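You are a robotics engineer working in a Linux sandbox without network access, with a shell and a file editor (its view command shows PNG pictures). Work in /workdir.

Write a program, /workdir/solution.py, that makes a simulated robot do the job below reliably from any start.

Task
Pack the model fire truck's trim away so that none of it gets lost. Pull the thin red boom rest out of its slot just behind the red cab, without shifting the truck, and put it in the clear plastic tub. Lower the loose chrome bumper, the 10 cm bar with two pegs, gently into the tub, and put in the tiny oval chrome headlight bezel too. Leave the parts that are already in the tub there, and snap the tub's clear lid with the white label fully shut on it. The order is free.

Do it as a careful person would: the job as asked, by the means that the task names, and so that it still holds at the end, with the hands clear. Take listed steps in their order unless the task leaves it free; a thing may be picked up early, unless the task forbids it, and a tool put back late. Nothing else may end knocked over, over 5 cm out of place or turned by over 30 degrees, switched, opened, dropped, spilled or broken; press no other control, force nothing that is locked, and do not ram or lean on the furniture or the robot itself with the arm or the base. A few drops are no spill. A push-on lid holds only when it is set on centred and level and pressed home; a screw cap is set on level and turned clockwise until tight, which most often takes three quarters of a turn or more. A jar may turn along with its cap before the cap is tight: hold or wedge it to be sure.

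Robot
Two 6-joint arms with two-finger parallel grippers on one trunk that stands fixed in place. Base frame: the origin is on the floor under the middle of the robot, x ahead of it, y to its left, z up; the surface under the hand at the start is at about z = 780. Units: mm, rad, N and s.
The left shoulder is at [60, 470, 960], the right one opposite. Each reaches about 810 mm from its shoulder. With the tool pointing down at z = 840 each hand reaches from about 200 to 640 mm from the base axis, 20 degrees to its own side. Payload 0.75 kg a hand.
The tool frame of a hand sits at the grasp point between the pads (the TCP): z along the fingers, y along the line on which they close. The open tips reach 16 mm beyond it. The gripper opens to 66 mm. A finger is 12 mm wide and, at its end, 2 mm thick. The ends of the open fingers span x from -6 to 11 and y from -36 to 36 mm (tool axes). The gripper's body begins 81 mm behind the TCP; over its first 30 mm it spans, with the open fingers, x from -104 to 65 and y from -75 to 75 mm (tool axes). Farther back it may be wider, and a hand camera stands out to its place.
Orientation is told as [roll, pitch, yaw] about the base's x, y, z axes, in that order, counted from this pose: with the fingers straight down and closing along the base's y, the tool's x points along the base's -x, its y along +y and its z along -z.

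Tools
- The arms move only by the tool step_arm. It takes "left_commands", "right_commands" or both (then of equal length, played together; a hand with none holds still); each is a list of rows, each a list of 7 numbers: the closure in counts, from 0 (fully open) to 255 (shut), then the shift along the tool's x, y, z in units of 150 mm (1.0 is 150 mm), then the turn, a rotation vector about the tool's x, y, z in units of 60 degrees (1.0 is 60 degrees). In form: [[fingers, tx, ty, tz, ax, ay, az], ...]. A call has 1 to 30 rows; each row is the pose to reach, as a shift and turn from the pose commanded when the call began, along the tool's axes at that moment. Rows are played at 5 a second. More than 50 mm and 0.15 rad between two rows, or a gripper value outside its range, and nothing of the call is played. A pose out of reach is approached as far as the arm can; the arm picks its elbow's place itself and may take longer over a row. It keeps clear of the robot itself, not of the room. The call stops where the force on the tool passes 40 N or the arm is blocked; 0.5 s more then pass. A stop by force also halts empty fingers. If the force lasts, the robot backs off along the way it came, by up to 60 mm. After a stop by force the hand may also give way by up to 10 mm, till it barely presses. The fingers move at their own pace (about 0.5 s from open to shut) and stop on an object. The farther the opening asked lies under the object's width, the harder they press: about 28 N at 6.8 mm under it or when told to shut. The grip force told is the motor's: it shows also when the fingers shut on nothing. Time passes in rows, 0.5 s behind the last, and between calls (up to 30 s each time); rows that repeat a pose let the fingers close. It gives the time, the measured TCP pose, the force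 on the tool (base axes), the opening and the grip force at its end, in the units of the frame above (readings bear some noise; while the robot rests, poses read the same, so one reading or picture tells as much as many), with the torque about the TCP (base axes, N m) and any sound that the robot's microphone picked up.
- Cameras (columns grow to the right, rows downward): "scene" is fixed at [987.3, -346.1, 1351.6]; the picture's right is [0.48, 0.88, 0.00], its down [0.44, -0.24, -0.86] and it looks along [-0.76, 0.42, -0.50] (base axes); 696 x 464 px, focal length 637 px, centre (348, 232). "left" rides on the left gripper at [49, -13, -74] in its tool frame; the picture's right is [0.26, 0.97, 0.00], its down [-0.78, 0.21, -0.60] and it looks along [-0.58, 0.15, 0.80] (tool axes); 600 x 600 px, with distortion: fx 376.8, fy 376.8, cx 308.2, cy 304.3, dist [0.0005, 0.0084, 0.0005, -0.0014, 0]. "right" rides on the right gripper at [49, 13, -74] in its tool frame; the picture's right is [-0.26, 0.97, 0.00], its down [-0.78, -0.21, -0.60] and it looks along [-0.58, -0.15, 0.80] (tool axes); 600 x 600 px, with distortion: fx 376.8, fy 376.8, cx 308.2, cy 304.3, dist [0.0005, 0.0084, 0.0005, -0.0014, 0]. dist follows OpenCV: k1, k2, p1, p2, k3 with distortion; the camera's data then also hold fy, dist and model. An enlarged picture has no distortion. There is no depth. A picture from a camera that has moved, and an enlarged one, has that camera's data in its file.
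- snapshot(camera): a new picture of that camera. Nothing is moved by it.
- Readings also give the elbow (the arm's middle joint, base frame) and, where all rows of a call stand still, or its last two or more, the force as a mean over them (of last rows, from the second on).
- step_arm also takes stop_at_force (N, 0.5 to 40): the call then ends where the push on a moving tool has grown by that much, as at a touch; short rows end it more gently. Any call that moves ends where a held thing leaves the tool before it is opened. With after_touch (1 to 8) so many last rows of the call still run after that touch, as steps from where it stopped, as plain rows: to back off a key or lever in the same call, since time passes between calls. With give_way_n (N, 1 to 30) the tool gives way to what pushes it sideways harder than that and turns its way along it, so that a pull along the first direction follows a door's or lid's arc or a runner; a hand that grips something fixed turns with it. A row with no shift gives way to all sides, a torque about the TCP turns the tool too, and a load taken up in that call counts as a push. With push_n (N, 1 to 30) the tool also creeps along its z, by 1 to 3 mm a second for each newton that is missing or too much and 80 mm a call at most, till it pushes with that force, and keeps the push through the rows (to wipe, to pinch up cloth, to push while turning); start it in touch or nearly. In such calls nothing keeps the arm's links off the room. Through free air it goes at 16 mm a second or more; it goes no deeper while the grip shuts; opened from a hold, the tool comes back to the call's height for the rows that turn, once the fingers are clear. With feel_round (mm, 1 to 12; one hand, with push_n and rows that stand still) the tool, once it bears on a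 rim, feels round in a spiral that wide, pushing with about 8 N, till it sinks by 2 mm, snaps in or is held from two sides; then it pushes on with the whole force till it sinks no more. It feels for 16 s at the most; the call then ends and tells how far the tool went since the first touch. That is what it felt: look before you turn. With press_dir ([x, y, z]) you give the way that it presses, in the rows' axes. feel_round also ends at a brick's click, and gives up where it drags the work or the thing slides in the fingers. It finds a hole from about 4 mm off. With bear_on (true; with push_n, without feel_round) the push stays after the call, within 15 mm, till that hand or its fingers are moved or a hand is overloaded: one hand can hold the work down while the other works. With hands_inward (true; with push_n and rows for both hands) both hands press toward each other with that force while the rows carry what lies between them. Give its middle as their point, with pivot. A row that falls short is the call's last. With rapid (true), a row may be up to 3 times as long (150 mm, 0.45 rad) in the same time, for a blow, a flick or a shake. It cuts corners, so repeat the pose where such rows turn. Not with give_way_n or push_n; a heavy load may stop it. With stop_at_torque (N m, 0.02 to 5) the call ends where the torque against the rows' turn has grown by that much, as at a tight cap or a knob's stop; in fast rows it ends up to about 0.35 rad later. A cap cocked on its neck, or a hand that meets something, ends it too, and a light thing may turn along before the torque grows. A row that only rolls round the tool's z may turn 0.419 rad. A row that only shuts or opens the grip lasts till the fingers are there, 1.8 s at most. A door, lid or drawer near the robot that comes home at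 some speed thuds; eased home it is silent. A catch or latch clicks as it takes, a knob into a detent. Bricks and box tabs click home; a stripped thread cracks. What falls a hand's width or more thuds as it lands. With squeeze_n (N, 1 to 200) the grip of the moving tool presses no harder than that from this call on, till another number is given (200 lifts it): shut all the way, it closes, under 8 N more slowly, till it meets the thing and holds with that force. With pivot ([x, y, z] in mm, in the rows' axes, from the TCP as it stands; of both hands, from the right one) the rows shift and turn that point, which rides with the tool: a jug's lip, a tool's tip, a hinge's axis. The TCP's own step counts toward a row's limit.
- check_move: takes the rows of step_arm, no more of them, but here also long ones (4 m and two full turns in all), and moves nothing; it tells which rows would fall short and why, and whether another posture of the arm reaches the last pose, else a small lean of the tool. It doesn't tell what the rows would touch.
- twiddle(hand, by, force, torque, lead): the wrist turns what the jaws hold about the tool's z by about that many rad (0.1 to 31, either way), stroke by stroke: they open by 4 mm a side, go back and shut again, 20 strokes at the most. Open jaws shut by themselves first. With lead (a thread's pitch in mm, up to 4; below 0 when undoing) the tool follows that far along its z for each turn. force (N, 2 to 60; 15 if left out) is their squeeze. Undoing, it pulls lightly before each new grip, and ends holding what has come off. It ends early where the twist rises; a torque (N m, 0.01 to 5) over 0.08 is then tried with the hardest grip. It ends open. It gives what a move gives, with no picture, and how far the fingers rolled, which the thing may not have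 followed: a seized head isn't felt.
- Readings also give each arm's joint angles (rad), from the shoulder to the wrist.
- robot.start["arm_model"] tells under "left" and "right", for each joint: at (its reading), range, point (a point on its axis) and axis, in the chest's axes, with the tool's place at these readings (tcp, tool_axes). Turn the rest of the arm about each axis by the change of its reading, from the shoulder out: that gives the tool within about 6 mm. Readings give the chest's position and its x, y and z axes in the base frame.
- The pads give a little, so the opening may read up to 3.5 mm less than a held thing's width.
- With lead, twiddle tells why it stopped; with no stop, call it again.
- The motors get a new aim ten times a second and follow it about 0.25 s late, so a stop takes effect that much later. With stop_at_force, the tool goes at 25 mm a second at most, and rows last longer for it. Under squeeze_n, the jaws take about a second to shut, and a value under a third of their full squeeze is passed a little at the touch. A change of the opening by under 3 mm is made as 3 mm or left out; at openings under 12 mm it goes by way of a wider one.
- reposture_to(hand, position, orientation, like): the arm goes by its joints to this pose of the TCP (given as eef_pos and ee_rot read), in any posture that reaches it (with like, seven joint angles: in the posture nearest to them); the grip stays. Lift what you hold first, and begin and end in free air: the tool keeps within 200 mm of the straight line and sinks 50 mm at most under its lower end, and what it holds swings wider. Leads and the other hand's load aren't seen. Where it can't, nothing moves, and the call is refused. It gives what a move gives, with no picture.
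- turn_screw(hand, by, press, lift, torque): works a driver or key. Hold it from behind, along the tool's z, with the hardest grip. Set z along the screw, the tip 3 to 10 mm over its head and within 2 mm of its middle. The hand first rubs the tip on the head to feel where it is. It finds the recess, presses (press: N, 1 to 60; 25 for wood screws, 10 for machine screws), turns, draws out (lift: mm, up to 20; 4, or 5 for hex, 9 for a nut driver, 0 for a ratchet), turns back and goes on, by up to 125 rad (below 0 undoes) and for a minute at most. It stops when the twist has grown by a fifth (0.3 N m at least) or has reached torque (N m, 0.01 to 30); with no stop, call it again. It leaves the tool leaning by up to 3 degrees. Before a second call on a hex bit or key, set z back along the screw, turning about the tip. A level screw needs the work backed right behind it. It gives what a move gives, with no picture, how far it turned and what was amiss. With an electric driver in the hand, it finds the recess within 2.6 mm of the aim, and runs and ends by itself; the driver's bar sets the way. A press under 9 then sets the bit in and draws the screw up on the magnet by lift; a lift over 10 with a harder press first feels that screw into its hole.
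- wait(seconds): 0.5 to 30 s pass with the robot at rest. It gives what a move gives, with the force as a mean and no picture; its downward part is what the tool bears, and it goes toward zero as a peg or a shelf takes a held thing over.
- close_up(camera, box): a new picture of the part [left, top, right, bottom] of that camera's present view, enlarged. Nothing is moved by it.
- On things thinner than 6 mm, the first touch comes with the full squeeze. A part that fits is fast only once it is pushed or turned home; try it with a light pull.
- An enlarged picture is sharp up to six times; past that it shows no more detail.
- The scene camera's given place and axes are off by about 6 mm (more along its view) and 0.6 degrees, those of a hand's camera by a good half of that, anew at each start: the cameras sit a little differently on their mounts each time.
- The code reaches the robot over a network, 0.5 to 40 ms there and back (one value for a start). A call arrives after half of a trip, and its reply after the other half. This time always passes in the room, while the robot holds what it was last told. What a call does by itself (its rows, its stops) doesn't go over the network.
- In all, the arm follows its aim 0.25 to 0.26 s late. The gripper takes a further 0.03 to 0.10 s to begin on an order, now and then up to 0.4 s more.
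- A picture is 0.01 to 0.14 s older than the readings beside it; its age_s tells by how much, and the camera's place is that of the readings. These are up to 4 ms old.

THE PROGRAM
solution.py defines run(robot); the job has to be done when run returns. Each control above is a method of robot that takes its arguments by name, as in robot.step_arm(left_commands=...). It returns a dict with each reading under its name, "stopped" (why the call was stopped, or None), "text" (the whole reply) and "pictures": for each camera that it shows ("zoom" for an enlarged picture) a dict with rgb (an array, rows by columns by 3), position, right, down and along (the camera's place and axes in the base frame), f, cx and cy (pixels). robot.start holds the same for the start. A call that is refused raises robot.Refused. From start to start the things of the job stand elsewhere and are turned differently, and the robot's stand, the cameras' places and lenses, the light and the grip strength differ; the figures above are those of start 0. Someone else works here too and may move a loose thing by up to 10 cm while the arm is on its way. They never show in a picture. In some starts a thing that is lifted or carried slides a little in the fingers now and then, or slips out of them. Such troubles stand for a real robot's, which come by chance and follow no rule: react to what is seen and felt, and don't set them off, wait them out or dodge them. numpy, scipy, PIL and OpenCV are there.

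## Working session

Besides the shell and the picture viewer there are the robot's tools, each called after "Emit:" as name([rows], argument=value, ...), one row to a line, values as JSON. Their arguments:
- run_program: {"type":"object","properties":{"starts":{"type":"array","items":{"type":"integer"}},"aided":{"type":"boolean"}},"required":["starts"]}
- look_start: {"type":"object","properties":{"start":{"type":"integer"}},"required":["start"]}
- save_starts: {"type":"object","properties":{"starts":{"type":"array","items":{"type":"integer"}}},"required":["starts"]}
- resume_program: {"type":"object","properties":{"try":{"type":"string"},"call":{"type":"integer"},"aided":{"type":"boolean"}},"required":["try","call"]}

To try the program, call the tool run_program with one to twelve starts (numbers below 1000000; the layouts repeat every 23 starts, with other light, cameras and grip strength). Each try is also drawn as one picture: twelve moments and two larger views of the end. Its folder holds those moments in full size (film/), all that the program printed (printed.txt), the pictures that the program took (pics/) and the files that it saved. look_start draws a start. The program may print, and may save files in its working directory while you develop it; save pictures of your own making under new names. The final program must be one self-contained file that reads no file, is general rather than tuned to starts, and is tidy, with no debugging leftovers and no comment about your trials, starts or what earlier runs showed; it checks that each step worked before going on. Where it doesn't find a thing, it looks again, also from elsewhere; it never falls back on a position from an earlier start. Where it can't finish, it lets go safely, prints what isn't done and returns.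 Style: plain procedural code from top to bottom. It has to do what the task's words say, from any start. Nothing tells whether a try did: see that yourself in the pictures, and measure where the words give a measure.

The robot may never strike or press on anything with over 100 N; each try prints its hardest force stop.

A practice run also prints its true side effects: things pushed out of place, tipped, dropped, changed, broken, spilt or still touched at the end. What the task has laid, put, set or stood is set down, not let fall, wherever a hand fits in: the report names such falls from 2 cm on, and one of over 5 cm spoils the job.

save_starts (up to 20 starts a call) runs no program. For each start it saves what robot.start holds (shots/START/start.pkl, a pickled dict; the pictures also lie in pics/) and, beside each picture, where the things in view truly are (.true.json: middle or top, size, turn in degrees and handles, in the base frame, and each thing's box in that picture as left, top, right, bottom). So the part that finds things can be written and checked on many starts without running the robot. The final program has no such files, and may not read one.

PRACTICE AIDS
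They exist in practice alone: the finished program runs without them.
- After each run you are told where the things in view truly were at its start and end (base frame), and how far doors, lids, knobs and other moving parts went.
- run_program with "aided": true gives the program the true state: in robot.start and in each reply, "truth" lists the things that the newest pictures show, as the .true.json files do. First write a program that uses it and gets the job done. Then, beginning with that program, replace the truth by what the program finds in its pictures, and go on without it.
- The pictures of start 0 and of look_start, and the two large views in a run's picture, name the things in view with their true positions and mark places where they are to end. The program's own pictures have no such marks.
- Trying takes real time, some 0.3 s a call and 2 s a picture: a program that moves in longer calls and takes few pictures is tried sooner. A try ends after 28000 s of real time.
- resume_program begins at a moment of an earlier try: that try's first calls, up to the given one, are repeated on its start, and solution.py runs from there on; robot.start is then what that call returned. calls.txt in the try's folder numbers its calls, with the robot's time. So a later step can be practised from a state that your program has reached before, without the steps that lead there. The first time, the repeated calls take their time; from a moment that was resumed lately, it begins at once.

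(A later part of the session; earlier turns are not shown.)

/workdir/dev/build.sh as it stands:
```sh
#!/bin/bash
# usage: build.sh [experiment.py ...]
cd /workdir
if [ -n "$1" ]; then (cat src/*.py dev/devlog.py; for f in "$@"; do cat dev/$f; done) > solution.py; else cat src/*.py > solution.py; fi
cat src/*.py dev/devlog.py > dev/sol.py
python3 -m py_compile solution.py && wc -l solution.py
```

View /workdir/dev/s4018.png

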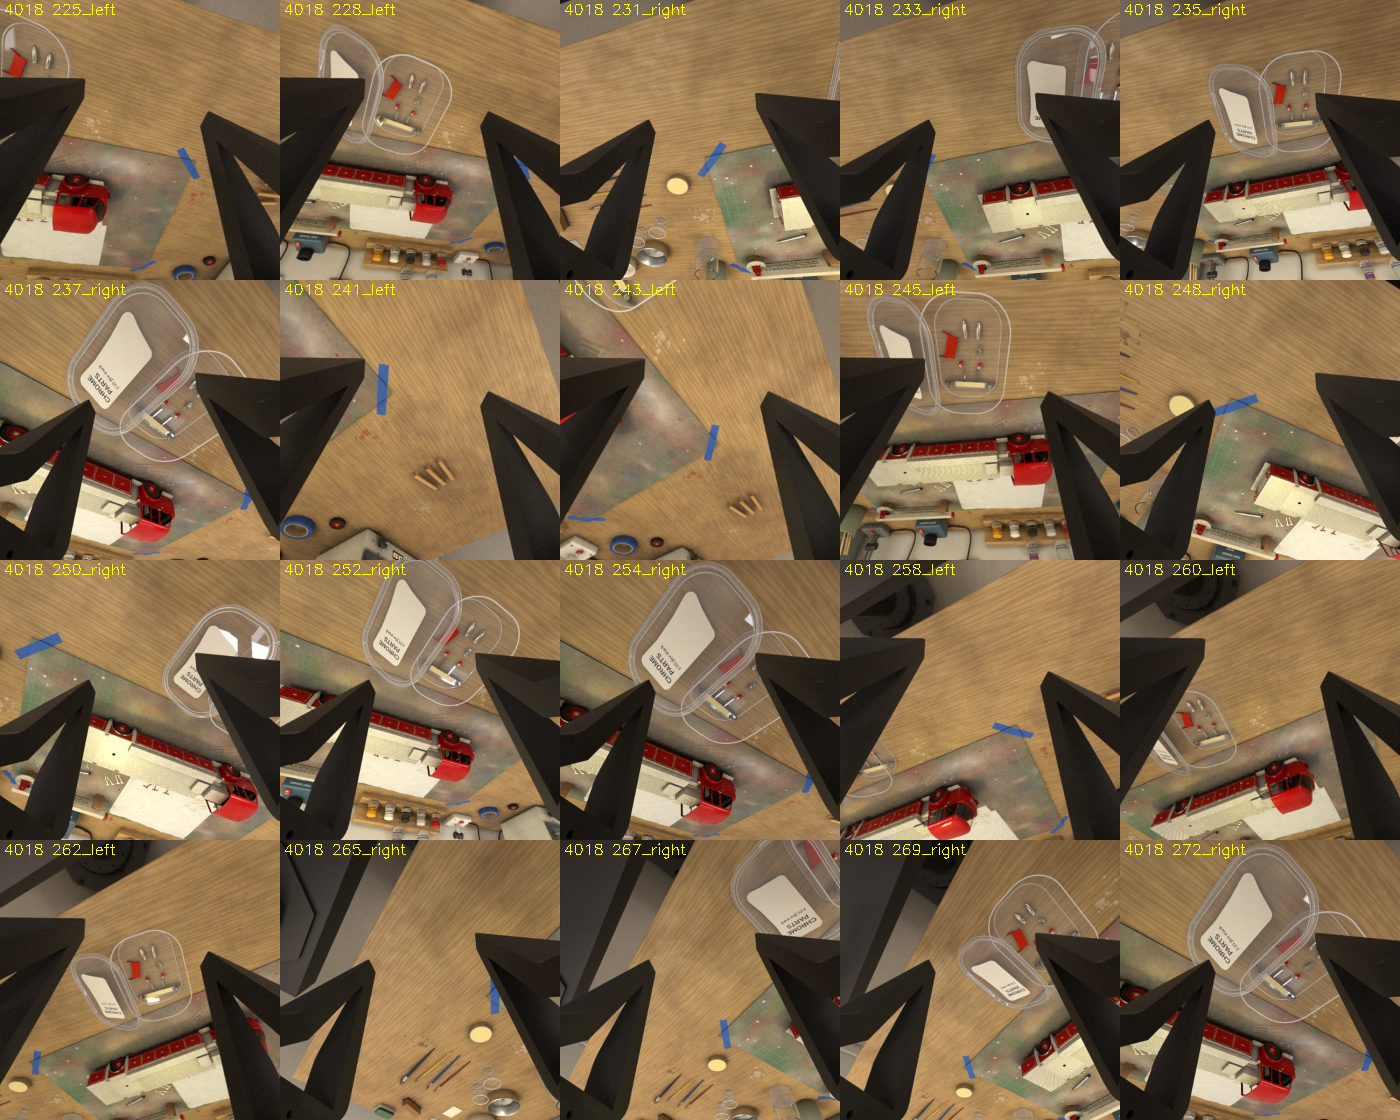

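View /workdir/dev/s4017.png

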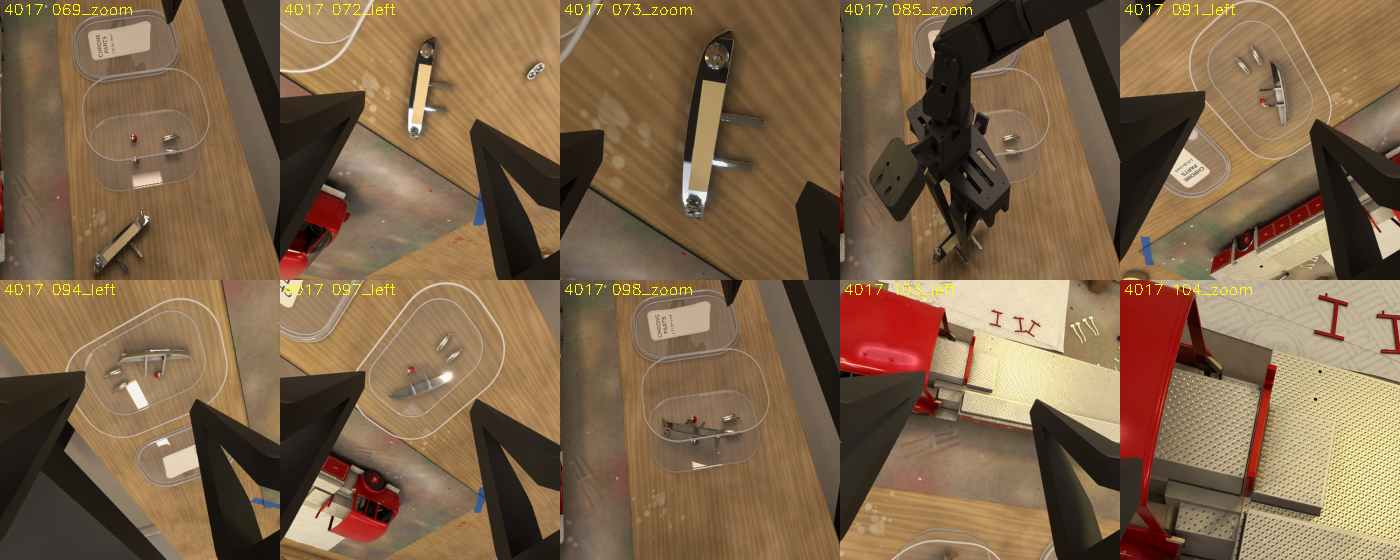

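```bash
cd /workdir; cat src/30_rim.py; ls dev | tr '\n' ' '; cat dev/ld.py dev/trace.py dev/devlog.py
```

```text
# ---------------------------------------------------------------- the clear tub and its lid
# Both show as pale lines on the wood: rounded rectangles of (half length, half width,
# corner radius, height). Their frames lie in their undersides, with x along the length.

TUB_RIM, TUB_FLOOR = (91.0, 63.1, 49.2, 49.2), (81.9, 54.0, 40.2, 1.0)
LID_PANEL, LID_CREST = (85.1, 57.2, 43.4, 1.0), (88.1, 60.2, 46.5, 7.0)
LABEL = np.array([(-48.9, -43.3), (-45.3, -45.0), (-41.8, -45.1), (-15.1, -40.7), (17.3, -38.3), (25.3, -38.2),
                  (51.5, -40.0), (56.1, -39.7), (59.8, -38.0), (62.0, -35.7), (63.3, -32.7), (63.7, -30.3),
                  (61.7, 11.0), (61.0, 15.4), (59.5, 17.7), (57.9, 19.2), (55.7, 20.2), (53.0, 20.5),
                  (-34.0, 16.5), (-37.2, 16.0), (-40.5, 13.7), (-42.3, 9.7), (-47.7, -18.2), (-52.2, -33.0),
                  (-52.5, -37.0), (-51.5, -40.4)])
HALF_TURN = flat_pose(0, 0, np.pi, 0)


def along_polygon(corners, height, count=160):
    """Evenly spread points on a closed polygon, and their tangents."""
    ring = np.vstack([corners, corners[:1]])
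    gone = np.r_[0, np.cumsum(np.linalg.norm(np.diff(ring, axis=0), axis=1))]
    at = np.arange(count) * gone[-1] / count
    before, points, after = (np.c_[np.interp((at + k) % gone[-1], gone, ring[:, 0]),
                                   np.interp((at + k) % gone[-1], gone, ring[:, 1]), np.full(count, height)]
                             for k in (-1, 0, 1))
    return points, unit(after - before)


def outline(shape, count=160):
    """Evenly spread points on a rounded rectangle, anticlockwise, and their tangents."""
    length, width, radius, height = shape
    turn = (np.arange(4)[:, None] + np.linspace(0, 1, 40)).ravel() * np.pi / 2
    corners = np.repeat([(1, 1), (-1, 1), (-1, -1), (1, -1)], 40, 0) * (length - radius, width - radius)
    return along_polygon(corners + radius * np.c_[np.cos(turn), np.sin(turn)], height, count)


def depth_inside(shape, points):
    """How far points (in the shape's frame) lie inside a rounded rectangle; below 0 outside."""
    beyond = np.abs(points[..., :2]) - (shape[0] - shape[2], shape[1] - shape[2])
    return shape[2] - np.linalg.norm(np.maximum(beyond, 0), axis=-1) - np.minimum(beyond.max(-1), 0)


def paleness(image):
    return np.log(image[..., 2] + 20)


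def ring_candidates(view, shape, centre, half, count=3):
    """Flat poses at which a ring of this shape best follows the picture's pale lines."""
    grid = plan_grid(flat_pose(*centre[:2], 0, centre[2] + shape[3]), half, 1.0)
    pale = paleness(plan_picture(view, grid))
    xx, yy, xy = (ndimage.gaussian_filter(pale, 1.3, order=o, truncate=3.5) for o in ((0, 2), (2, 0), (1, 1)))
    lines = np.nan_to_num((xx - yy) + 2j * xy) * (np.nan_to_num(xx + yy) < 0)
    lines /= np.hypot(np.abs(lines), 0.02)
    lines = (cv2.GaussianBlur(lines.real, (0, 0), 2.2) + 1j * cv2.GaussianBlur(lines.imag, (0, 0), 2.2))[::2, ::2]
    size = [fft.next_fast_len(n + 52) for n in lines.shape]
    spectrum = fft.fft2(lines.astype(np.complex64), size)
    points, tangents = outline(shape, 240)
    best, best_yaw = np.full(lines.shape, -np.inf), np.zeros(lines.shape)
    for yaw in np.arange(0, 180, 7.5) * DEG:
        heading = np.exp(2j * (np.arctan2(tangents[:, 1], tangents[:, 0]) + yaw))
        for scale in (0.95, 1.0, 1.05):
            cells = np.round(points @ rot_z(yaw).T * scale / 2).astype(int)
            stencil = np.zeros(size, np.complex64)
            np.add.at(stencil, (cells[:, 1], cells[:, 0]), heading)
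            score = fft.ifft2(spectrum * np.conj(fft.fft2(stencil))).real[:lines.shape[0], :lines.shape[1]]
            best_yaw[score > best] = yaw
            best = np.maximum(best, score)
    found = []
    for _ in range(count):
        row, column = np.unravel_index(best.argmax(), best.shape)
        found.append(flat_pose(*grid[2 * row, 2 * column, :2], best_yaw[row, column], centre[2]))
        best[max(row - 5, 0):row + 6, max(column - 5, 0):column + 6] = -np.inf
    return found


def pale_line(shape):
    return (*outline(shape), 2, 0.012)


def fit_lines(view, guess, stages, slack):
    """Fits a pose to the picture's lines, from wide searches to narrow ones.

    A stage is (lines, reach in mm), and a line is (points, tangents, order, least strength).
    slack is how far the pose may be from the guess (tilt, turn, sideways, height). Gives the
    pose, the share of each last line that the picture bears out, and the share in view."""
    pale = paleness(clear_of_fingers(view))
    spread = np.array([slack[0], slack[0], slack[1], slack[2], slack[2], slack[3]])
    frame = guess
    for lines, reach in stages:
        per_mm = view.focal[0] / np.linalg.norm(frame[:3, 3] - view.camera[:3, 3])
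        width, reach = max(0.9, 0.5 * per_mm), max(1.5, reach * per_mm)
        points, targets, normals, counts = [], [], [], []
        for ring, tangents, order, least in lines:
            pixels, across = across_line(view, frame, ring, tangents)
            found, strength, seen = find_across(pale, pixels, across, reach, order, width)
            good = strength > least
            points.append(ring[good]), targets.append(found[good]), normals.append(across[good])
            counts.append((good.sum(), seen.sum()))
        points, targets, normals = np.vstack(points), np.vstack(targets), np.vstack(normals)
        if len(points) < 25:
            return SimpleNamespace(pose=guess, support=np.zeros(len(stages[-1][0])), in_view=0.0, information=None)

        def misfit(trial):
            return ((project(view, apply(trial, points)) - targets) * normals).sum(1)

        frame, information = settle_pose(frame, misfit, lambda trial: difference(trial, guess) / spread,
                                         max(0.3, reach / 5))
    close = np.split(np.abs(misfit(frame)) < 0.5 * width + 0.1, np.cumsum([c[0] for c in counts])[:-1])
    return SimpleNamespace(pose=frame, information=information, in_view=np.mean([c[1] for c in counts]) / 160,
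                           support=np.array([c.sum() / max(n[1], 40) for c, n in zip(close, counts)]))


LOOSE = (3 * DEG, 10 * DEG, 15.0, 12.0)
ANYHOW = (20 * DEG, 10 * DEG, 15.0, 20.0)
LYING = (0.4 * DEG, 10 * DEG, 15.0, 1.0)
FIXED = (0.2 * DEG, 0.2 * DEG, 0.3, 0.3)


def fit_tub(view, guess, slack=LOOSE, reach=8.0):
    rim = [pale_line(TUB_RIM)]
    both = rim + [pale_line(TUB_FLOOR)]
    stages = [(rim, reach), (rim, reach / 2), (rim, 2.0), (both, 3.0), (both, 1.5), (both, 1.0)]
    return fit_lines(view, guess, stages, slack)


def fit_lid(view, guess, slack=LOOSE, reach=10.0):
    label = [(*along_polygon(LABEL, 1.0), 1, 0.04)]
    both = label + [pale_line(LID_PANEL)]
    stages = [(label, reach), (label, reach / 2), (label, 2.5), (label, 1.5), (both, 2.0), (both, 1.3), (both, 1.0)]
    return fit_lines(view, guess, stages, slack)
X0.pkl X1.pkl build.sh cal.pkl carry.py devlog.py digest.py drop.py e50.py ed.py end4000.png end4007.png end4010.png end_a.png exp_a.py exp_b.py exp_c.py exp_cal.py exp_d.py exp_e.py exp_f.py exp_fr.py exp_g.py exp_h.py exp_i.py exp_j.py exp_k.py exp_l.py fing2.py fingers.py fit0.py fit1.py inhand.py kin.py lab.pkl ld.py lib0.py lids047.png m1.png m2.png mid4007.png mid4008.png mont.py r18.png r5.png rimdrop.py roll.py s4017.png s4018.png sol.py sv.py t1.py t10.py t11.py t12.py t13.py t14.py t15.py t2.py t20.py t21.py t22.py t23.py t24.py t25.py t26.py t27.py t3.py t30.py t31.py t32.py t33.py t34.py t35.py t36.py t37.py t4.py t40.py t41.py t42.py t43.py t44.py t45.py t46.py t47.py t48.py t5.py t6.py t7.py t8.py t9.py tab.py trace.py u.py from sol import *
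import glob,time
np.set_printoptions(precision=2,suppress=True,linewidth=200)
def load(path): return pickle.load(open(f'/workdir/runs/{path}/log.pkl','rb'))
def mkarm(hand): return SimpleNamespace(hand=hand,mount=nominal_mount(hand),errors=np.zeros(9),mount_known=True)
def mkview(e,arm=None):
    v=SimpleNamespace(**e['view']); v.shade=None
    if arm is None:
        arm=mkarm(e['hand']); arm.mount=e['mount']; arm.errors=e['errors']
    v.camera=true_tool(arm,v.q)@arm.mount
    v.arm=arm
    return v
def loadrun(path):
    L=load(path); S=[e for e in L if e['tag']=='state'][-1]
    arms={h:SimpleNamespace(**a) for h,a in S['arms'].items()}
    V=[]
    for e in L:
        if 'view' in e: v=mkview(e,arms[e['hand']]); v.tag=e['tag']; V.append(v)
    return SimpleNamespace(L=L,S=S,arms=arms,V=V,truth=S['truth'],places=S['places'])
def save(name,im): cv2.imwrite(name,np.nan_to_num(im)[...,::-1].clip(0,255).astype(np.uint8) if im.ndim==3 else im)
def tile(ims,cols,size=None):
    if size: ims=[cv2.resize(np.nan_to_num(i),(size,int(size*i.shape[0]/i.shape[1])),interpolation=cv2.INTER_AREA) for i in ims]
    ims=[np.dstack([i]*3) if i.ndim==2 else i for i in ims]
    h=max(i.shape[0] for i in ims); w=max(i.shape[1] for i in ims)
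    ims=[np.pad(np.nan_to_num(i),((0,h-i.shape[0]),(0,w-i.shape[1]),(0,0))) for i in ims]
    while len(ims)%cols: ims.append(ims[0]*0)
    return np.vstack([np.hstack(ims[i:i+cols]) for i in range(0,len(ims),cols)])
def dots(im,px,col=(255,0,0),r=1):
    for p in np.asarray(px).reshape(-1,2): cv2.circle(im,(int(round(p[0])),int(round(p[1]))),r,col,-1)
def text(im,s,at=(4,16),col=(255,255,0),sc=.5): cv2.putText(im,s,at,0,sc,col,1,cv2.LINE_AA)
def ray(v,px):
    d=np.r_[(np.array(px,float)-v.centre)/v.focal,1]; return v.camera[:3,3],unit(v.camera[:3,:3]@d)
def tri(obs):
    A=np.zeros((3,3)); b=np.zeros(3)
    for v,px in obs:
        o,d=ray(v,px); M=np.eye(3)-np.outer(d,d); A+=M; b+=M@o
    p=np.linalg.solve(A,b); return p,np.array([np.linalg.norm(np.cross(p-ray(v,px)[0],ray(v,px)[1])) for v,px in obs])


# ---- tracing (development only)
import functools
SPY=[None]; WORLD=[None]; DEPTH=[0]
def brief(x):
    if isinstance(x,np.ndarray):
        if x.shape==(4,4): return '<%.1f %.1f %.1f y%.1f t%.1f>'%(*x[:3,3],yaw_of(x)/DEG,min(tilt_of(x),np.pi-tilt_of(x))/DEG)
        return str(np.round(x,1)) if x.size<8 else 'arr'
    if isinstance(x,SimpleNamespace): return getattr(x,'hand',None) or ('view' if hasattr(x,'rgb') else '%s c%.1f w%.0f %s %s'%(x.arm.hand,x.cost,x.grip.width,brief(x.tool),brief(x.way)) if hasattr(x,'way') else '' if hasattr(x,'places') else 'fit%s %.2f'%(np.round(x.support,2),x.in_view) if hasattr(x,'support') else 'ns')
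    if isinstance(x,(tuple,list)): return '('+' '.join(brief(y) for y in x[:4])+')'
    if isinstance(x,(float,np.floating)): return '%.2f'%x
    return str(x)
def out(*a): LINES.append('%4d %5.0fs '%(SPY[0].n,SPY[0].t)+' '*DEPTH[0]+' '.join(str(x) for x in a))
LINES=[]
def traced(name,after=None,args=True):
    f=globals()[name]
    def g(*a,**k):
        if a and hasattr(a[0],'places'): WORLD[0]=a[0]
        old=TAG[0]; TAG[0]=name if name in TAGGED else old; DEPTH[0]+=1
        try: r=f(*a,**k)
        finally: DEPTH[0]-=1; TAG[0]=old
        out(name,' '.join(brief(x) for x in a) if args else '','->',brief(r),after(r,*a) if after else '')
        return r
    globals()[name]=g
TAGGED={'survey','calibrate','find_ring','inspect_tub','grip_lying','grip_in_slot','find_truck','stow','grip_lid','set_lid_on','lid_on_tub','pick'}
def tip(arm): return 'tip %s open %.1f F %s'%(np.round(apply(tool_now(arm),PADS),1),arm.opening,np.round(arm.force))
for n in('survey','calibrate','find_ring','find_truck','likely_places','confirm','match_closely','best_grasp','grip_lying','grip_in_slot','stow','pick','pack','best_pinch','grip_lid','set_lid_on','lid_on_tub','press_lid','centre_lid','snap_shut','tub_in_place','stray_patch','lay_flat','carry_lid','tub_off_from_afar','shut_tub','lift_clear'): traced(n)
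traced('refit_ring',lambda r,w,v,n:brief(w.places[n]))
traced('inspect_tub',lambda r,w:(brief(w.afar_error),int(w.taken.sum()) if w.taken is not None else '',keep('taken',taken=w.taken,tub=w.places['tub'])))
traced('take',lambda r,a,*x:tip(a)); traced('let_go',lambda r,a,*x:tip(a))
traced('arrive',lambda r,a,g,*x:'off %s F %s'%(np.round(fingers_off(a,g),1),np.round(a.force)))
traced('has_slid',lambda r,a:tip(a))
traced('bear_down',lambda r,a,*x:tip(a))
traced('see_lid',lambda r,*x:brief(inverse(WORLD[0].places['tub'])@r) if r is not None else '')
_from_afar=from_afar
def from_afar(*a):
    v=_from_afar(*a); keep('afar',rgb=v.rgb,plain={k:x for k,x in vars(v).items() if k not in('shade','rgb')},tub=WORLD[0].places['tub'],mark=WORLD[0].afar_error); return v
_fit_tub=fit_tub
def fit_tub(view,guess,slack=LOOSE,reach=8.0):
    r=_fit_tub(view,guess,slack,reach)
    if slack is FIXED and r.support.min()<0.7: out('tub there?',brief(r))
    return r
WATCH=('chrome bumper','headlight bezel','boom rest','parts tub','tub lid','model fire truck')
class Spy2:
    def __init__(s,r): s.r=r; s.start=r.start; s.Refused=r.Refused; TRUTH.update(truth_of(r.start)); s.n=0; s.t=0; SPY[0]=s
    def __getattr__(s,k):
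        f=getattr(s.r,k)
        def g(**kw):
            x=f(**kw); s.n+=1
            if isinstance(x,dict):
                s.t=x.get('time_s',s.t)
                for n,t in truth_of(x).items():
                    o=TRUTH.get(n)
                    if n in WATCH and k!='step_arm' and o and (np.abs(np.subtract(o['centre'],t['centre'])).max()>1.5 or abs(o['yaw']-t['yaw'])>2): out('   TRUTH',n,t['centre'],t['yaw'],t['tilt']); TRUTH[n]=t
                    elif not o: TRUTH[n]=t
                if k=='step_arm':
                    extra=[l for l in x['text'].split('\n') if any(w in l.lower() for w in('sound','reach','click','thud','short','slid','heard'))]
                    if x['stopped'] or extra: out('   !! stopped',x['stopped'],extra)
            return x
        return g
_run=run
def run(robot):
    try: _run(Spy2(robot))
    finally:
        open('trace.txt','w').write('\n'.join(LINES)+'\n')
        if WORLD[0]: keep('state',**state(WORLD[0]))
        dump(); print('\n'.join(l[:150] for l in LINES if '!!' in l)[-600:])


import pickle,time
np.set_printoptions(precision=1,suppress=True,linewidth=200)
LOG=[]
def keep(tag,**kw): LOG.append(dict(tag=tag,**kw))
def keep_view(tag,v,**kw):
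    keep(tag,view={k:x for k,x in vars(v).items() if k not in('arm','shade')},hand=v.arm.hand,mount=v.arm.mount.copy(),errors=v.arm.errors.copy(),**kw)
def dump(): pickle.dump(LOG,open('log.pkl','wb'))
def truth_of(reply):
    return {t['name']:t for t in reply.get('truth',[])}
def truth_pose(t,z=TABLE,quarter=np.pi/2): return flat_pose(t['centre'][0],t['centre'][1],t['yaw']*DEG+quarter,z)
def err6(a,b): return difference(a,b)*np.r_[[1/DEG]*3,1,1,1]
def xyy(f): return np.r_[f[:3,3],yaw_of(f)/DEG]
TAG=['']; TRUTH={}
_view_of=view_of
def view_of(arm,picture):
    v=_view_of(arm,picture); keep_view(TAG[0],v,n=len(LOG)); return v
class Spy:
    def __init__(s,r): s.r=r; s.start=r.start; s.Refused=r.Refused; TRUTH.update(truth_of(r.start)); s.n=0
    def __getattr__(s,k):
        f=getattr(s.r,k)
        def g(**kw):
            x=f(**kw); s.n+=1
            if isinstance(x,dict):
                TRUTH.update(truth_of(x))
                if k=='step_arm':
                    extra=[l for l in x['text'].split('\n') if any(w in l.lower() for w in('sound','reach','click','thud','short','slid','heard'))]
                    if x['stopped'] or extra: print('   [call',s.n,'stopped',x['stopped'],extra,']')
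            return x
        return g
def new_world(robot): return SimpleNamespace(robot=robot,arms={h:new_arm(robot,h) for h in SHOULDER},places={},sightings=[])
def state(w):
    return dict(places=w.places,arms={h:{k:v for k,v in vars(a).items() if k not in('robot','reply')} for h,a in w.arms.items()},truth=dict(TRUTH))
def save_state(w,name='state.pkl'): pickle.dump(state(w),open(name,'wb'))
def restore(robot,path):
    w=new_world(robot); s=pickle.load(open(path,'rb')); w.places=s['places']
    for k,v in s['truth'].items(): TRUTH.setdefault(k,v)
    for h,a in w.arms.items(): vars(a).update(s['arms'][h])
    return w
def scene_zoom(robot,P,half):
    p=robot.start['pictures'].get('scene') or SCENE[0]
    d=np.array(P)-p['position']; z=d@np.array(p['along']); u=p['cx']+p['f']*(d@np.array(p['right']))/z; v=p['cy']+p['f']*(d@np.array(p['down']))/z
    s=half*p['f']/z; u=np.clip(u,s*1.5,696-s*1.5); v=np.clip(v,s,464-s)
    keep('scene',rgb=robot.close_up(camera='scene',box=[int(u-s*1.5),int(v-s),int(u+s*1.5),int(v+s)])['pictures']['zoom']['rgb'])
SCENE=[dict(position=np.array([987.3,-346.1,1351.6]),right=[0.48,0.88,0],down=[.44,-.24,-.86],along=[-.76,.42,-.5],f=637,cx=348,cy=232)]
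def show(*names):
    for n in names: t=TRUTH.get(n); print('     truth',n,t and (t['centre'],t['yaw'],t['tilt'],t['foot_top_z']))
def rd(arm,s=''): print(s,'tip',apply(tool_now(arm),PADS),'F',arm.force,'open',arm.opening,'grip',arm.reply[arm.hand+'_grasp_force'])
def resume_world(robot,path):
    S=[e for e in pickle.load(open(f'/workdir/runs/{path}/log.pkl','rb')) if e['tag']=='state'][-1]
    w=new_world(robot); w.places=dict(S['places']); w.last_seen={}; w.views=[]; w.truck=flat_pose(638,53+S['truth']['boom rest']['centre'][1]*0,0); w.taken=None
    for k,v in S['truth'].items(): TRUTH.setdefault(k,v)
    for h,a in w.arms.items():
        s=S['arms'][h]; a.errors,a.mount,a.mount_known=s['errors'],s['mount'],True
        a.grip=255*(1-a.opening/66) if a.opening>20 else 255.0
    return w
_take_readings=take_readings
def take_readings(arm,reply):
    _take_readings(arm,reply); arm.force=np.array(reply[arm.hand+"_wrist_force"],float); arm.reply=reply
```

```bash
cd /workdir; cat src/20_view.py; sed -n 1,38p src/50_calib.py
```

```text
# ---------------------------------------------------------------- pictures

def nominal_mount(hand):
    """The hand camera's pose in the tool frame, as drawn."""
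    side = 1 if hand == "right" else -1
    axes = np.array([[-0.2559 * side, 0.9667, 0.0], [-0.7758, -0.2055 * side, -0.5966],
                     [-0.5769, -0.1521 * side, 0.8026]])
    return pose(Rotation.from_matrix(axes.T).as_matrix(), (48.6, 12.95 * side, -74.5))


def plain_view(picture):
    """A picture with its lens and the camera's place as told."""
    axes = Rotation.from_matrix(np.array([picture["right"], picture["down"], picture["along"]]).T)
    dist = picture.get("dist")
    return SimpleNamespace(rgb=np.ascontiguousarray(picture["rgb"]), shade=np.array(picture["rgb"], np.float32),
                           focal=np.array([picture["f"], picture.get("fy") or picture["f"]]),
                           centre=np.array([picture["cx"], picture["cy"]]),
                           dist=np.zeros(5) if dist is None else np.asarray(dist, float),
                           camera=pose(axes.as_matrix(), picture["position"]))


def view_of(arm, picture):
    """A hand's picture, with the joint readings behind it and the fingers' opening."""
    view = plain_view(picture)
    view.arm, view.opening, view.shade = arm, arm.opening, None
    view.q = inverse_kinematics(arm.hand, view.camera @ inverse(nominal_mount(arm.hand)))
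    return renewed(view)


def renewed(view):
    """The view with its camera's place worked out from what is now known of the arm."""
    view.camera = true_tool(view.arm, view.q) @ view.arm.mount
    return view


def to_pixels(view, points):
    """Pixels of points given in the camera's own frame."""
    depth = np.maximum(points[..., 2], 1.0)
    x, y = np.clip(points[..., 0] / depth, -1.5, 1.5), np.clip(points[..., 1] / depth, -1.5, 1.5)
    k1, k2, p1, p2, k3 = view.dist
    r2 = x * x + y * y
    gain = 1 + r2 * (k1 + r2 * (k2 + r2 * k3))
    bent = np.stack([x * gain + 2 * p1 * x * y + p2 * (r2 + 2 * x * x),
                     y * gain + p1 * (r2 + 2 * y * y) + 2 * p2 * x * y], -1)
    return bent * view.focal + view.centre


def project(view, points):
    return to_pixels(view, apply(inverse(view.camera), points))


def sample(image, pixels):
    """The image's values at these pixels (an array of rows by columns by 2); NaN outside it."""
    return cv2.remap(image, pixels.astype(np.float32), None, cv2.INTER_LINEAR,
                     borderMode=cv2.BORDER_CONSTANT, borderValue=(np.nan,) * 4)


def clear_of_fingers(view):
    """The picture as floats, with NaN where the hand's own fingers are."""
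    if view.shade is None:
        hidden = np.zeros(view.rgb.shape[:2], np.uint8)
        for side in (1, -1):
            for piece in (FINGER_HULL[:8], FINGER_HULL[4:]):
                corners = (piece + (0, view.opening / 2, 0)) * (1, side, 1)
                pixels = to_pixels(view, apply(inverse(view.arm.mount), corners))
                cv2.fillConvexPoly(hidden, cv2.convexHull(pixels.astype(np.int32)), 1)
        hidden = cv2.dilate(hidden, np.ones((7, 7), np.uint8)) > 0
        view.shade = np.where(hidden[..., None], np.nan, view.rgb).astype(np.float32)
    return view.shade


def plan_grid(frame, half, step):
    """A grid of points in a frame's x-y plane: columns run along its x, rows along its y."""
    x, y = np.meshgrid(np.arange(-half[0], half[0] + step / 2, step), np.arange(-half[1], half[1] + step / 2, step))
    return apply(frame, np.stack([x, y, np.zeros_like(x)], -1))


def plan_picture(view, grid):
    """What the picture shows at the grid's points, smoothed so that a coarse grid misses no line."""
    step = np.linalg.norm(grid[0, 1] - grid[0, 0])
    nearest = np.linalg.norm(grid[::8, ::8] - view.camera[:3, 3], axis=-1).min()
    blur = 0.4 * step * view.focal[0] / nearest
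    image = clear_of_fingers(view)
    return sample(cv2.GaussianBlur(image, (0, 0), blur) if blur > 0.6 else image, project(view, grid))


def across_line(view, frame, points, tangents):
    """Pixels of a line's points (given in frame) and the unit normals to the line's picture."""
    to_camera = inverse(view.camera) @ frame
    pixels = to_pixels(view, apply(to_camera, points))
    along = unit(to_pixels(view, apply(to_camera, points + 0.1 * tangents)) - pixels + 1e-12)
    return pixels, along[:, ::-1] * (1, -1)


def find_across(image, pixels, normals, reach, order, width=1.0):
    """Seeks a rising edge (order 1) or a bright line (order 2) along each normal.

    Gives the pixels found and their strengths, 0 where there is none within reach."""
    margin = int(8 * width + 4)
    offsets = np.arange(-round(2 * reach) - margin, round(2 * reach) + margin + 1) / 2
    lines = pixels[:, None] + offsets[:, None] * normals[:, None]
    along = (normals[:, ::-1] * (1, -1))[:, None]
    profile = np.mean([sample(image, lines + k * along) for k in (-2, -1, 0, 1, 2)], 0)
    seen = np.isfinite(profile[:, margin // 2:-(margin // 2)]).all(1)
    profile = np.nan_to_num(profile - np.nan_to_num(profile[:, [len(offsets) // 2]]))
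    response = ndimage.gaussian_filter1d(profile, 2 * width, axis=1, order=order)[:, margin:-margin]
    response *= (2 * width) ** order * (1 if order == 1 else -1)
    best = response.argmax(1)
    inner = np.clip(best, 1, response.shape[1] - 2)
    before, peak, after = (response[np.arange(len(best)), inner + k] for k in (-1, 0, 1))
    fine = np.clip(0.5 * (before - after) / np.minimum(before - 2 * peak + after, -1e-9), -1, 1)
    found = pixels + (offsets[margin + inner] + fine / 2)[:, None] * normals
    return found, np.where(seen & (best == inner), np.maximum(peak, 0), 0.0), seen


def settle_pose(frame, misfit, prior, scale, rounds=4):
    """Robust Gauss-Newton fit of a pose; gives the pose and the misfit's information matrix."""
    steps = np.diag([1e-4] * 3 + [1e-2] * 3)
    for _ in range(rounds):
        errors, pulls = misfit(frame), prior(frame)
        trials = [nudged(frame, step) for step in steps]
        slopes = np.stack([misfit(t) - errors for t in trials], 1) / steps.diagonal()
        springs = np.stack([prior(t) - pulls for t in trials], 1) / steps.diagonal()
        weights = 1 / (scale ** 2 + errors ** 2) / 4
        information = slopes.T @ (slopes * weights[:, None])
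        frame = nudged(frame, -np.linalg.solve(information + springs.T @ springs,
                                               slopes.T @ (weights * errors) + springs.T @ pulls))
    return frame, information


# ---------------------------------------------------------------- finding the tub and the lid

FIT = {"tub": fit_tub, "lid": fit_lid}


def seek_ring(view, name, centre, half=(150, 150), slack=LOOSE):
    """The fit of the tub or the lid round this place and at about its height, or None."""
    guesses = ring_candidates(view, TUB_RIM if name == "tub" else LID_CREST, centre, half)
    if name == "lid":
        guesses += [guess @ HALF_TURN for guess in guesses]
    best = max((FIT[name](view, guess, slack) for guess in guesses), key=lambda fit: fit.support.min())
    if best.support.min() > 0.3:
        best = max(best, FIT[name](view, best.pose, slack, 4.0), key=lambda fit: fit.support.min())
    return best if best.support.min() > 0.5 and best.in_view > 0.4 else None


def levelled(frame, z=TABLE):
    return flat_pose(frame[0, 3], frame[1, 3], yaw_of(frame), z)


def turned_like(frame, last):
    """The tub and the lid look alike from both ends: of their two poses, the one nearer to the last."""
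    return frame if frame[:3, 0] @ last[:3, 0] > 0 else frame @ HALF_TURN


# ---------------------------------------------------------------- calibration
# The joints read a few degrees off. The tub and the lid lie level on the table and look the
# same from everywhere, which gives those errors away.

# For each arm: six joint offsets, the shoulder's shift and the camera's turn about the fingertips.
ERROR_SPREAD = np.r_[np.array([1.0, 1.0, 1.0, 3.0, 2.0, 3.0]) * DEG, 2.0, 2.0, 2.0, [0.35 * DEG] * 3]


def sighting_of(view, name, fit):
    """The tub's or the lid's pose in the tool frame as one picture shows it, and the weight that it deserves."""
    model = np.diag([0.25 * DEG, 0.25 * DEG, 0.15 * DEG, 0.6, 0.6, 0.5]) ** 2
```

```bash
cd /workdir; cat dev/drop.py dev/digest.py; cat dev/rimdrop.py | head -30; ls runs | sed 's/_start.*//' | uniq -c | tr '\n' ' '; df -h . | tail -1; nproc
```

```text
# ---- forced drops (development only)
PENDING={'bumper':1,'boom rest':1,'bezel':1,'lid':1}; RNG=[None]; GONE={}
_play=play
def play(arm,aims,**k):
    if RNG[0] is None: RNG[0]=np.random.default_rng(int(abs(arm.robot.start['left_eef_pos'][0]*10+arm.robot.start['left_wrist_force'][0]*1e3)))
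    if arm.load and PENDING.get(arm.load.name):
        name=arm.load.name; src=arm.load.source[:2,3]; total=np.linalg.norm(WORLD[0].places['tub'][:2,3]-src)
        lo,hi={'boom rest':(75,total-80),'lid':(5,total*.9)}.get(name,(0.5*(total-70),total-65))
        at=GONE.setdefault(name,RNG[0].uniform(lo,max(hi,lo+1)))
        d=np.array([np.linalg.norm((a@arm.load.held)[:2,3]-src) for a in aims])
        if d.max()>at:
            PENDING[name]-=1; n=int(np.argmax(d>at))+1
            _play(arm,aims[:n],**k); arm.grip=255*(1-(arm.load.width+9)/66); _play(arm,[arm.aim]*4); arm.grip=255.0; _play(arm,[arm.aim]*4)
            out('   !! DROPPED',name,tip(arm)); return 'dropped'
    return _play(arm,aims,**k)
import sys,glob,re
for d in sorted(sum((glob.glob(f'/workdir/runs/{a}*/trace.txt') for a in sys.argv[1:]),[]),key=lambda p:(p.split('/')[-2][:3],int(p.split('start')[1].split('/')[0]))):
    L=open(d).read().split('\n'); o=[]
    g=lambda pat:[m.groups() if len(m.groups())>1 else m.group(1) for l in L for m in [re.search(pat,l)] if m]
    sc=[n[:2]+n[-1]+s[1:] for n,s in g(r'match_closely view ([a-z ]+?) <.*-> \((-?[\d.]+)')]
    print(d.split('/')[-2],'cal@',g(r'^ *(\d+) .*calibrate'),' '.join(sc))
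    print('   take',' '.join(f'{a[0]}{n[:2]}:{w}'+('' if r=='True' else '!') for a,n,r,w in g(r' take (\w+) ([a-z ]+?) <.*-> (\w+) .*open ([\d.]+)')),
      '| afar',''.join('-' if a=='None' else '+' for a in g(r'tub_off_from_afar +-> (\S+)')),'|',''.join(x[0] for x in g(r'tub_in_place.*-> (\w+)')),'insp',''.join(a[0] for a in g(r'inspect_tub  -> (\w+)')))
    ev=[]
    for l in L:
        m=re.search(r'lid_on_tub .*-> (.*)',l)
        if m: ev.append(re.sub(r'\s+',' ',m.group(1)).strip())
        if 'centre_lid' in l: ev.append('NUDGE')
        m=re.search(r'bear_down \w+ \[.*?\] (\d+) ->',l)
        if m: f=m.group(1)
        if 'press_lid' in l: ev.append('P'+f+l.split('-> ')[1][0])
        if 'left the tool' in l: ev.append('SLIP@'+l.split()[0])
        if 'DROPPED' in l: ev.append('DROP@'+l.split()[0])
        if 'force on the tool' in l and '!!' in l: ev.append('FSTOP@'+l.split()[0])
        if 'out of reach' in l: ev.append('REACH@'+l.split()[0])
        if 'set_lid_on' in l: ev.append('SET'+l.split('-> ')[1][0])
        if re.search(r' survey ',l) and int(l.split()[0])>30: ev.append('SURVEY@'+l.split()[0])
        if re.search(r'arrive .*-> False',l): ev.append('arr!'+l.split()[0])
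        if re.search(r'(pack|stow) .*-> False',l): ev.append(l.split()[2]+'!'+l.split()[0])
    print('   ',' '.join(ev))


# ---- the harness lets go of the bumper near the rim (development only)
PENDING={'bumper':3}; RNG=[None]; AT=[None]; BAND=(-14,40)
_play=play
def play(arm,aims,**k):
    if RNG[0] is None: RNG[0]=np.random.default_rng(int(abs(arm.robot.start['left_eef_pos'][0]*10+arm.robot.start['left_wrist_force'][0]*1e3)))
    if arm.load and arm.load.name.startswith('bumper') and PENDING['bumper']:
        if AT[0] is None: AT[0]=RNG[0].uniform(*BAND)
        off=tool_now(arm)[:3,3]-arm.aim[:3,3]
        P=np.array([(a@arm.load.held)[:3,3]+off for a in aims]); d=-depth_inside(TUB_RIM,apply(inverse(WORLD[0].places['tub']),P))
        hit=(d<AT[0])&(P[:,2]>TABLE+55)
        if hit.any():
            PENDING['bumper']-=1; n=int(np.argmax(hit))+1; aims=list(aims[:n])
            if n>1 and d[n-2]>AT[0]: aims[-1]=shifted(aims[-1],(aims[-2][:3,3]-aims[-1][:3,3])*(AT[0]-d[n-1])/(d[n-2]-d[n-1]))
            _play(arm,aims+aims[-1:],**k); arm.grip=255*(1-(arm.load.width+9)/66); _play(arm,[arm.aim]*4); arm.grip=255.0; _play(arm,[arm.aim]*4)
            out('   !! DROPPED at %.0f'%AT[0]); AT[0]=None; DROPPED[0]=True; return 'dropped'
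    return _play(arm,aims,**k)
DROPPED=[False]
_put_back=put_back
def put_back(world,arm):
    _put_back(world,arm)
    if DROPPED[0] and RECORD:
        DROPPED[0]=False; inspect_tub(world); keep('dropped',truth=dict(TRUTH))
RECORD=True
def do_job(world,undone):
    if get_bearings(world) and pack(world,'bumper'): undone.remove('bumper')
    inspect_tub(world); keep('dropped',truth=dict(TRUTH))
      1 002       1 004       2 005       1 006       4 007       1 008       2 009       1 010       1 011       1 012       1 013       1 014       1 015       1 016       1 017       1 018       1 019      12 020       1 021       6 022       1 023       1 024       1 025       1 026       6 027       4 028       2 029       4 030       4 031       6 032       7 033      10 034      12 035       2 036       6 037       8 038      12 039       1 040       1 041       1 042       5 043       1 044       3 045      11 046      12 047       1 048       1 049       1 050       1 051       1 052       1 053       1 054       1 055       1 056       1 057       2 058      12 059 /dev/vda        252G   15G   67G  18% /
2
```

```bash
cd /workdir; dev/build.sh trace.py
```

```text
1904 solution.py
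```

Emit:
run_program(starts=[4018], aided=true)

```text
start 4018: the program ran to its end; ended at 495 s after 273 calls; force stops 0; side effects: none; picture: runs/060_start4018/film.png
truly, at the start (base frame, mm): boom rest middle [638.0, 54.0, 854.0], turned -89.0 degrees; parts tub middle [401.0, 11.0, 805.0], turned -99.0 degrees; chrome bumper middle [297.0, 230.0, 792.0], turned 147.0 degrees; headlight bezel middle [273.0, 124.0, 782.0], turned -63.0 degrees; tub lid middle [380.0, -150.0, 783.0], turned -90.0 degrees; model extinguisher middle [358.0, 13.0, 785.0], turned -93.0 degrees; roof beacon middle [414.0, -3.0, 786.0], turned -103.0 degrees; model extinguisher middle [363.0, 34.0, 785.0], turned -103.0 degrees; roof beacon middle [421.0, 28.0, 786.0], turned -103.0 degrees; front left wheel middle [595.0, 104.0, 804.0], turned to -0.0 degrees (shut 0.0, open 360.0); rear left wheel middle [608.0, -175.0, 804.0], turned to -0.0 degrees (shut 0.0, open 360.0); truck cab middle [637.0, 128.0, 841.0], turned -89.0 degrees; model fire truck middle [640.0, -49.0, 824.0], turned -89.0 degrees; front right wheel middle [679.0, 106.0, 804.0], turned to -0.0 degrees (shut 0.0, open 360.0); magnifier head middle [651.0, 268.0, 1254.0], turned to -0.0 degrees (shut -15.0, open 60.0)
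truly, at the end (base frame, mm): boom rest middle [379.0, -22.0, 783.0], turned -113.0 degrees; parts tub middle [400.0, 13.0, 805.0], turned -99.0 degrees; chrome bumper middle [440.0, 9.0, 794.0], turned -161.0 degrees; headlight bezel middle [394.0, 33.0, 783.0], turned -8.0 degrees; clothes peg leg middle [520.0, 590.0, 790.0], turned to -0.0 degrees (shut 0.0, open 14.0); wax tin middle [555.0, -480.0, 787.0], turned -90.0 degrees; clothes peg middle [520.0, 585.0, 784.0], turned -95.0 degrees; clothes peg leg middle [550.0, 590.0, 790.0], turned to -0.0 degrees (shut 0.0, open 14.0); clothes peg middle [550.0, 585.0, 784.0], turned -87.0 degrees; clothes peg leg middle [579.0, 590.0, 790.0], turned to -0.0 degrees (shut 0.0, open 14.0); clothes peg middle [580.0, 585.0, 784.0], turned -79.0 degrees; cement brush middle [545.0, -661.0, 783.0], turned -92.0 degrees; dusting brush middle [507.0, -684.0, 785.0], turned -89.0 degrees; wide paint brush middle [580.0, -662.0, 784.0], turned -86.0 degrees; fine paint brush middle [612.0, -661.0, 783.0], turned -89.0 degrees; mixing cup middle [670.0, -570.0, 801.0], turned -90.0 degrees
truly, parts that move: front left wheel turns from 0 (shut) to 360 (open) degrees: -0 at the start, -0 to 5.6 on the way, 5.6 at the end; rear left wheel turns from 0 (shut) to 360 (open) degrees: -0 at the start, -0 to 5.6 on the way, 5.6 at the end; front right wheel turns from 0 (shut) to 360 (open) degrees: -0 at the start, -0 to 5.6 on the way, 5.6 at the end; magnifier head turns from -15 (shut) to 60 (open) degrees: -0 at the start, -0 to -0 on the way, -0 at the end; clothes peg leg turns from 0 (shut) to 14 (open) degrees: -0 at the start, -0 to -0 on the way, -0 at the end; clothes peg leg turns from 0 (shut) to 14 (open) degrees: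 -0 at the start, -0 to -0 on the way, -0 at the end; clothes peg leg turns from 0 (shut) to 14 (open) degrees: -0 at the start, -0 to -0 on the way, -0 at the end; clothes peg leg turns from 0 (shut) to 14 (open) degrees: -0 at the start, -0 to -0 on the way, -0 at the end
The lid slipped out of the fingers.
The trim is in the tub and the lid is shut.
 203   367s       !! stopped stopped in row 3 (right hand): the held thing left the tool; the commanded pose is now the measured one []
 266   478s        !! stopped None ['heard: snap']
```

```bash
cd /workdir; cp solution_059.py solution.py; grep -n "^def " src/10_geom.py src/25_hand.py src/40_move.py src/60_parts.py | cut -d: -f3 | tr '\n' ' '; sed -n '/^def new_arm/,/^def /p;/^def snapshot/,/^def /p;/^def close_up/,/^def /p' src/40_move.py; cat runs/059_start4018/pics/237_right.json; ls runs/059_start4018/pics/*.png | xargs -n1 basename | tr '\n' ' '
```

```text
def rot_x(a) def rot_y(a) def rot_z(a) def rot_of(vector) def vector_of(rotation) def unit(v) def wrap(a, period=2 * np.pi) def pose(rotation, position) def flat_pose(x, y, yaw, z=TABLE) def inverse(frame) def apply(frame, points) def shifted(frame, shift) def nudged(frame, change) def difference(a, b) def yaw_of(frame) def tilt_of(frame) def forward_kinematics(hand, q) def wrist_of(hand, tool) def inverse_kinematics(hand, tool) def true_tool(arm, q) def joints_for(arm, tool) def span_of(arm, q) def reachable(arm, tool, span=588.0) def drawn_in(arm, tool) def hand_points(opening) def finger_edges(hand, opening) def calibrate_mount(view) def new_arm(robot, hand) def take_readings(arm, reply) def tool_now(arm) def aim_for(arm, q, way) def play(arm, aims) def joint_path(arm, q, goal, step) def follow(arm, path, step, rest) def move(arm, *goals, step=35.0, rest=1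, free=True) def outward_and_down(arm, goal) def fingers_off(arm, goal) def nudge(arm, shift, step=5.0, rest=2) def arrive(arm, goal, way=None, within=1.2, tries=3, short=0.0) def bear_down(arm, q, force, rows=4) def set_fingers(arm, opening, rows=4) def travel(arm, goal, height=CRUISING, step=35.0) def park(arm) def snapshot(arm) def box_round(view, point, half) def close_up(view, point, half) def from_afar(robot, point, half) def tool_at(tip, yaw, lean=0.0, toward=0.0) def tool_looking_at(arm, target, distance, yaw, slant, pixel=(0.0, -0.3)) def bearing(arm, point) def viewpoint(arm, target, distance, yaw=0.0, slant=15 * DEG, lowest=CRUISING - TIP) def box(left, right, near, far) def mirrored(half) def strangeness(plan, step, level=0.35) def redness(plan, step=None) def chromeness(plan, step) def look(shapes, face, cue, turn, step, sure, bulk=None) def drawn(polygon, yaw, step, radius) def matches(view, name, centre, half, yaws=None, step=None, count=1) def match_closely(view, name, guess) def contents_of(tub, views) def new_arm(robot, hand):
    arm = SimpleNamespace(robot=robot, hand=hand, mount=nominal_mount(hand), mount_known=False,
                          errors=np.zeros(9), way=np.zeros(6), grip=0.0, load=None, snaps=0)
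    take_readings(arm, robot.start)
    arm.aim = forward_kinematics(hand, arm.q)
    return arm


def take_readings(arm, reply):
def snapshot(arm):
    view = view_of(arm, arm.robot.snapshot(camera=arm.hand)["pictures"][arm.hand])
    if not arm.mount_known and arm.opening > FULL_OPENING - 2:
        arm.mount_known = calibrate_mount(view)
    return view


def box_round(view, point, half):
def close_up(view, point, half):
    """An enlarged picture of a point's surroundings, by the same hand at the same place."""
    arm = view.arm
    return view_of(arm, arm.robot.close_up(camera=arm.hand, box=box_round(view, point, half))["pictures"]["zoom"])


def from_afar(robot, point, half):
{"position": [326.0, -111.4, 1030.5], "right": [-0.5705, 0.8212, 0.0072], "down": [0.6832, 0.4698, 0.5591], "along": [0.4558, 0.3239, -0.8291], "f": 376.8, "cx": 308.2, "cy": 304.3, "fy": 376.8, "dist": [0.0005, 0.0084, 0.0005, -0.0014, 0], "model": "radial", "age_s": 0.076}000_left.png 000_right.png 000_scene.png 004_left.png 006_left.png 008_left.png 012_right.png 014_right.png 017_right.png 022_left.png 025_left.png 027_left.png 030_left.png 032_left.png 036_right.png 039_right.png 041_right.png 044_right.png 046_right.png 053_left.png 054_zoom.png 058_left.png 061_left.png 063_left.png 064_zoom.png 067_left.png 068_zoom.png 080_zoom.png 083_left.png 084_zoom.png 087_left.png 093_zoom.png 103_left.png 105_left.png 108_left.png 109_zoom.png 113_left.png 114_zoom.png 125_zoom.png 133_zoom.png 144_left.png 146_left.png 148_left.png 149_zoom.png 152_left.png 153_zoom.png 164_zoom.png 171_zoom.png 179_left.png 181_left.png 184_left.png 185_zoom.png 188_right.png 190_right.png 204_right.png 206_right.png 220_right.png 223_left.png 225_left.png 228_left.png 231_right.png 233_right.png 235_right.png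 237_right.png 241_left.png 243_left.png 245_left.png 248_right.png 250_right.png 252_right.png 254_right.png 258_left.png 260_left.png 262_left.png 265_right.png 267_right.png 269_right.png 272_right.png 
```

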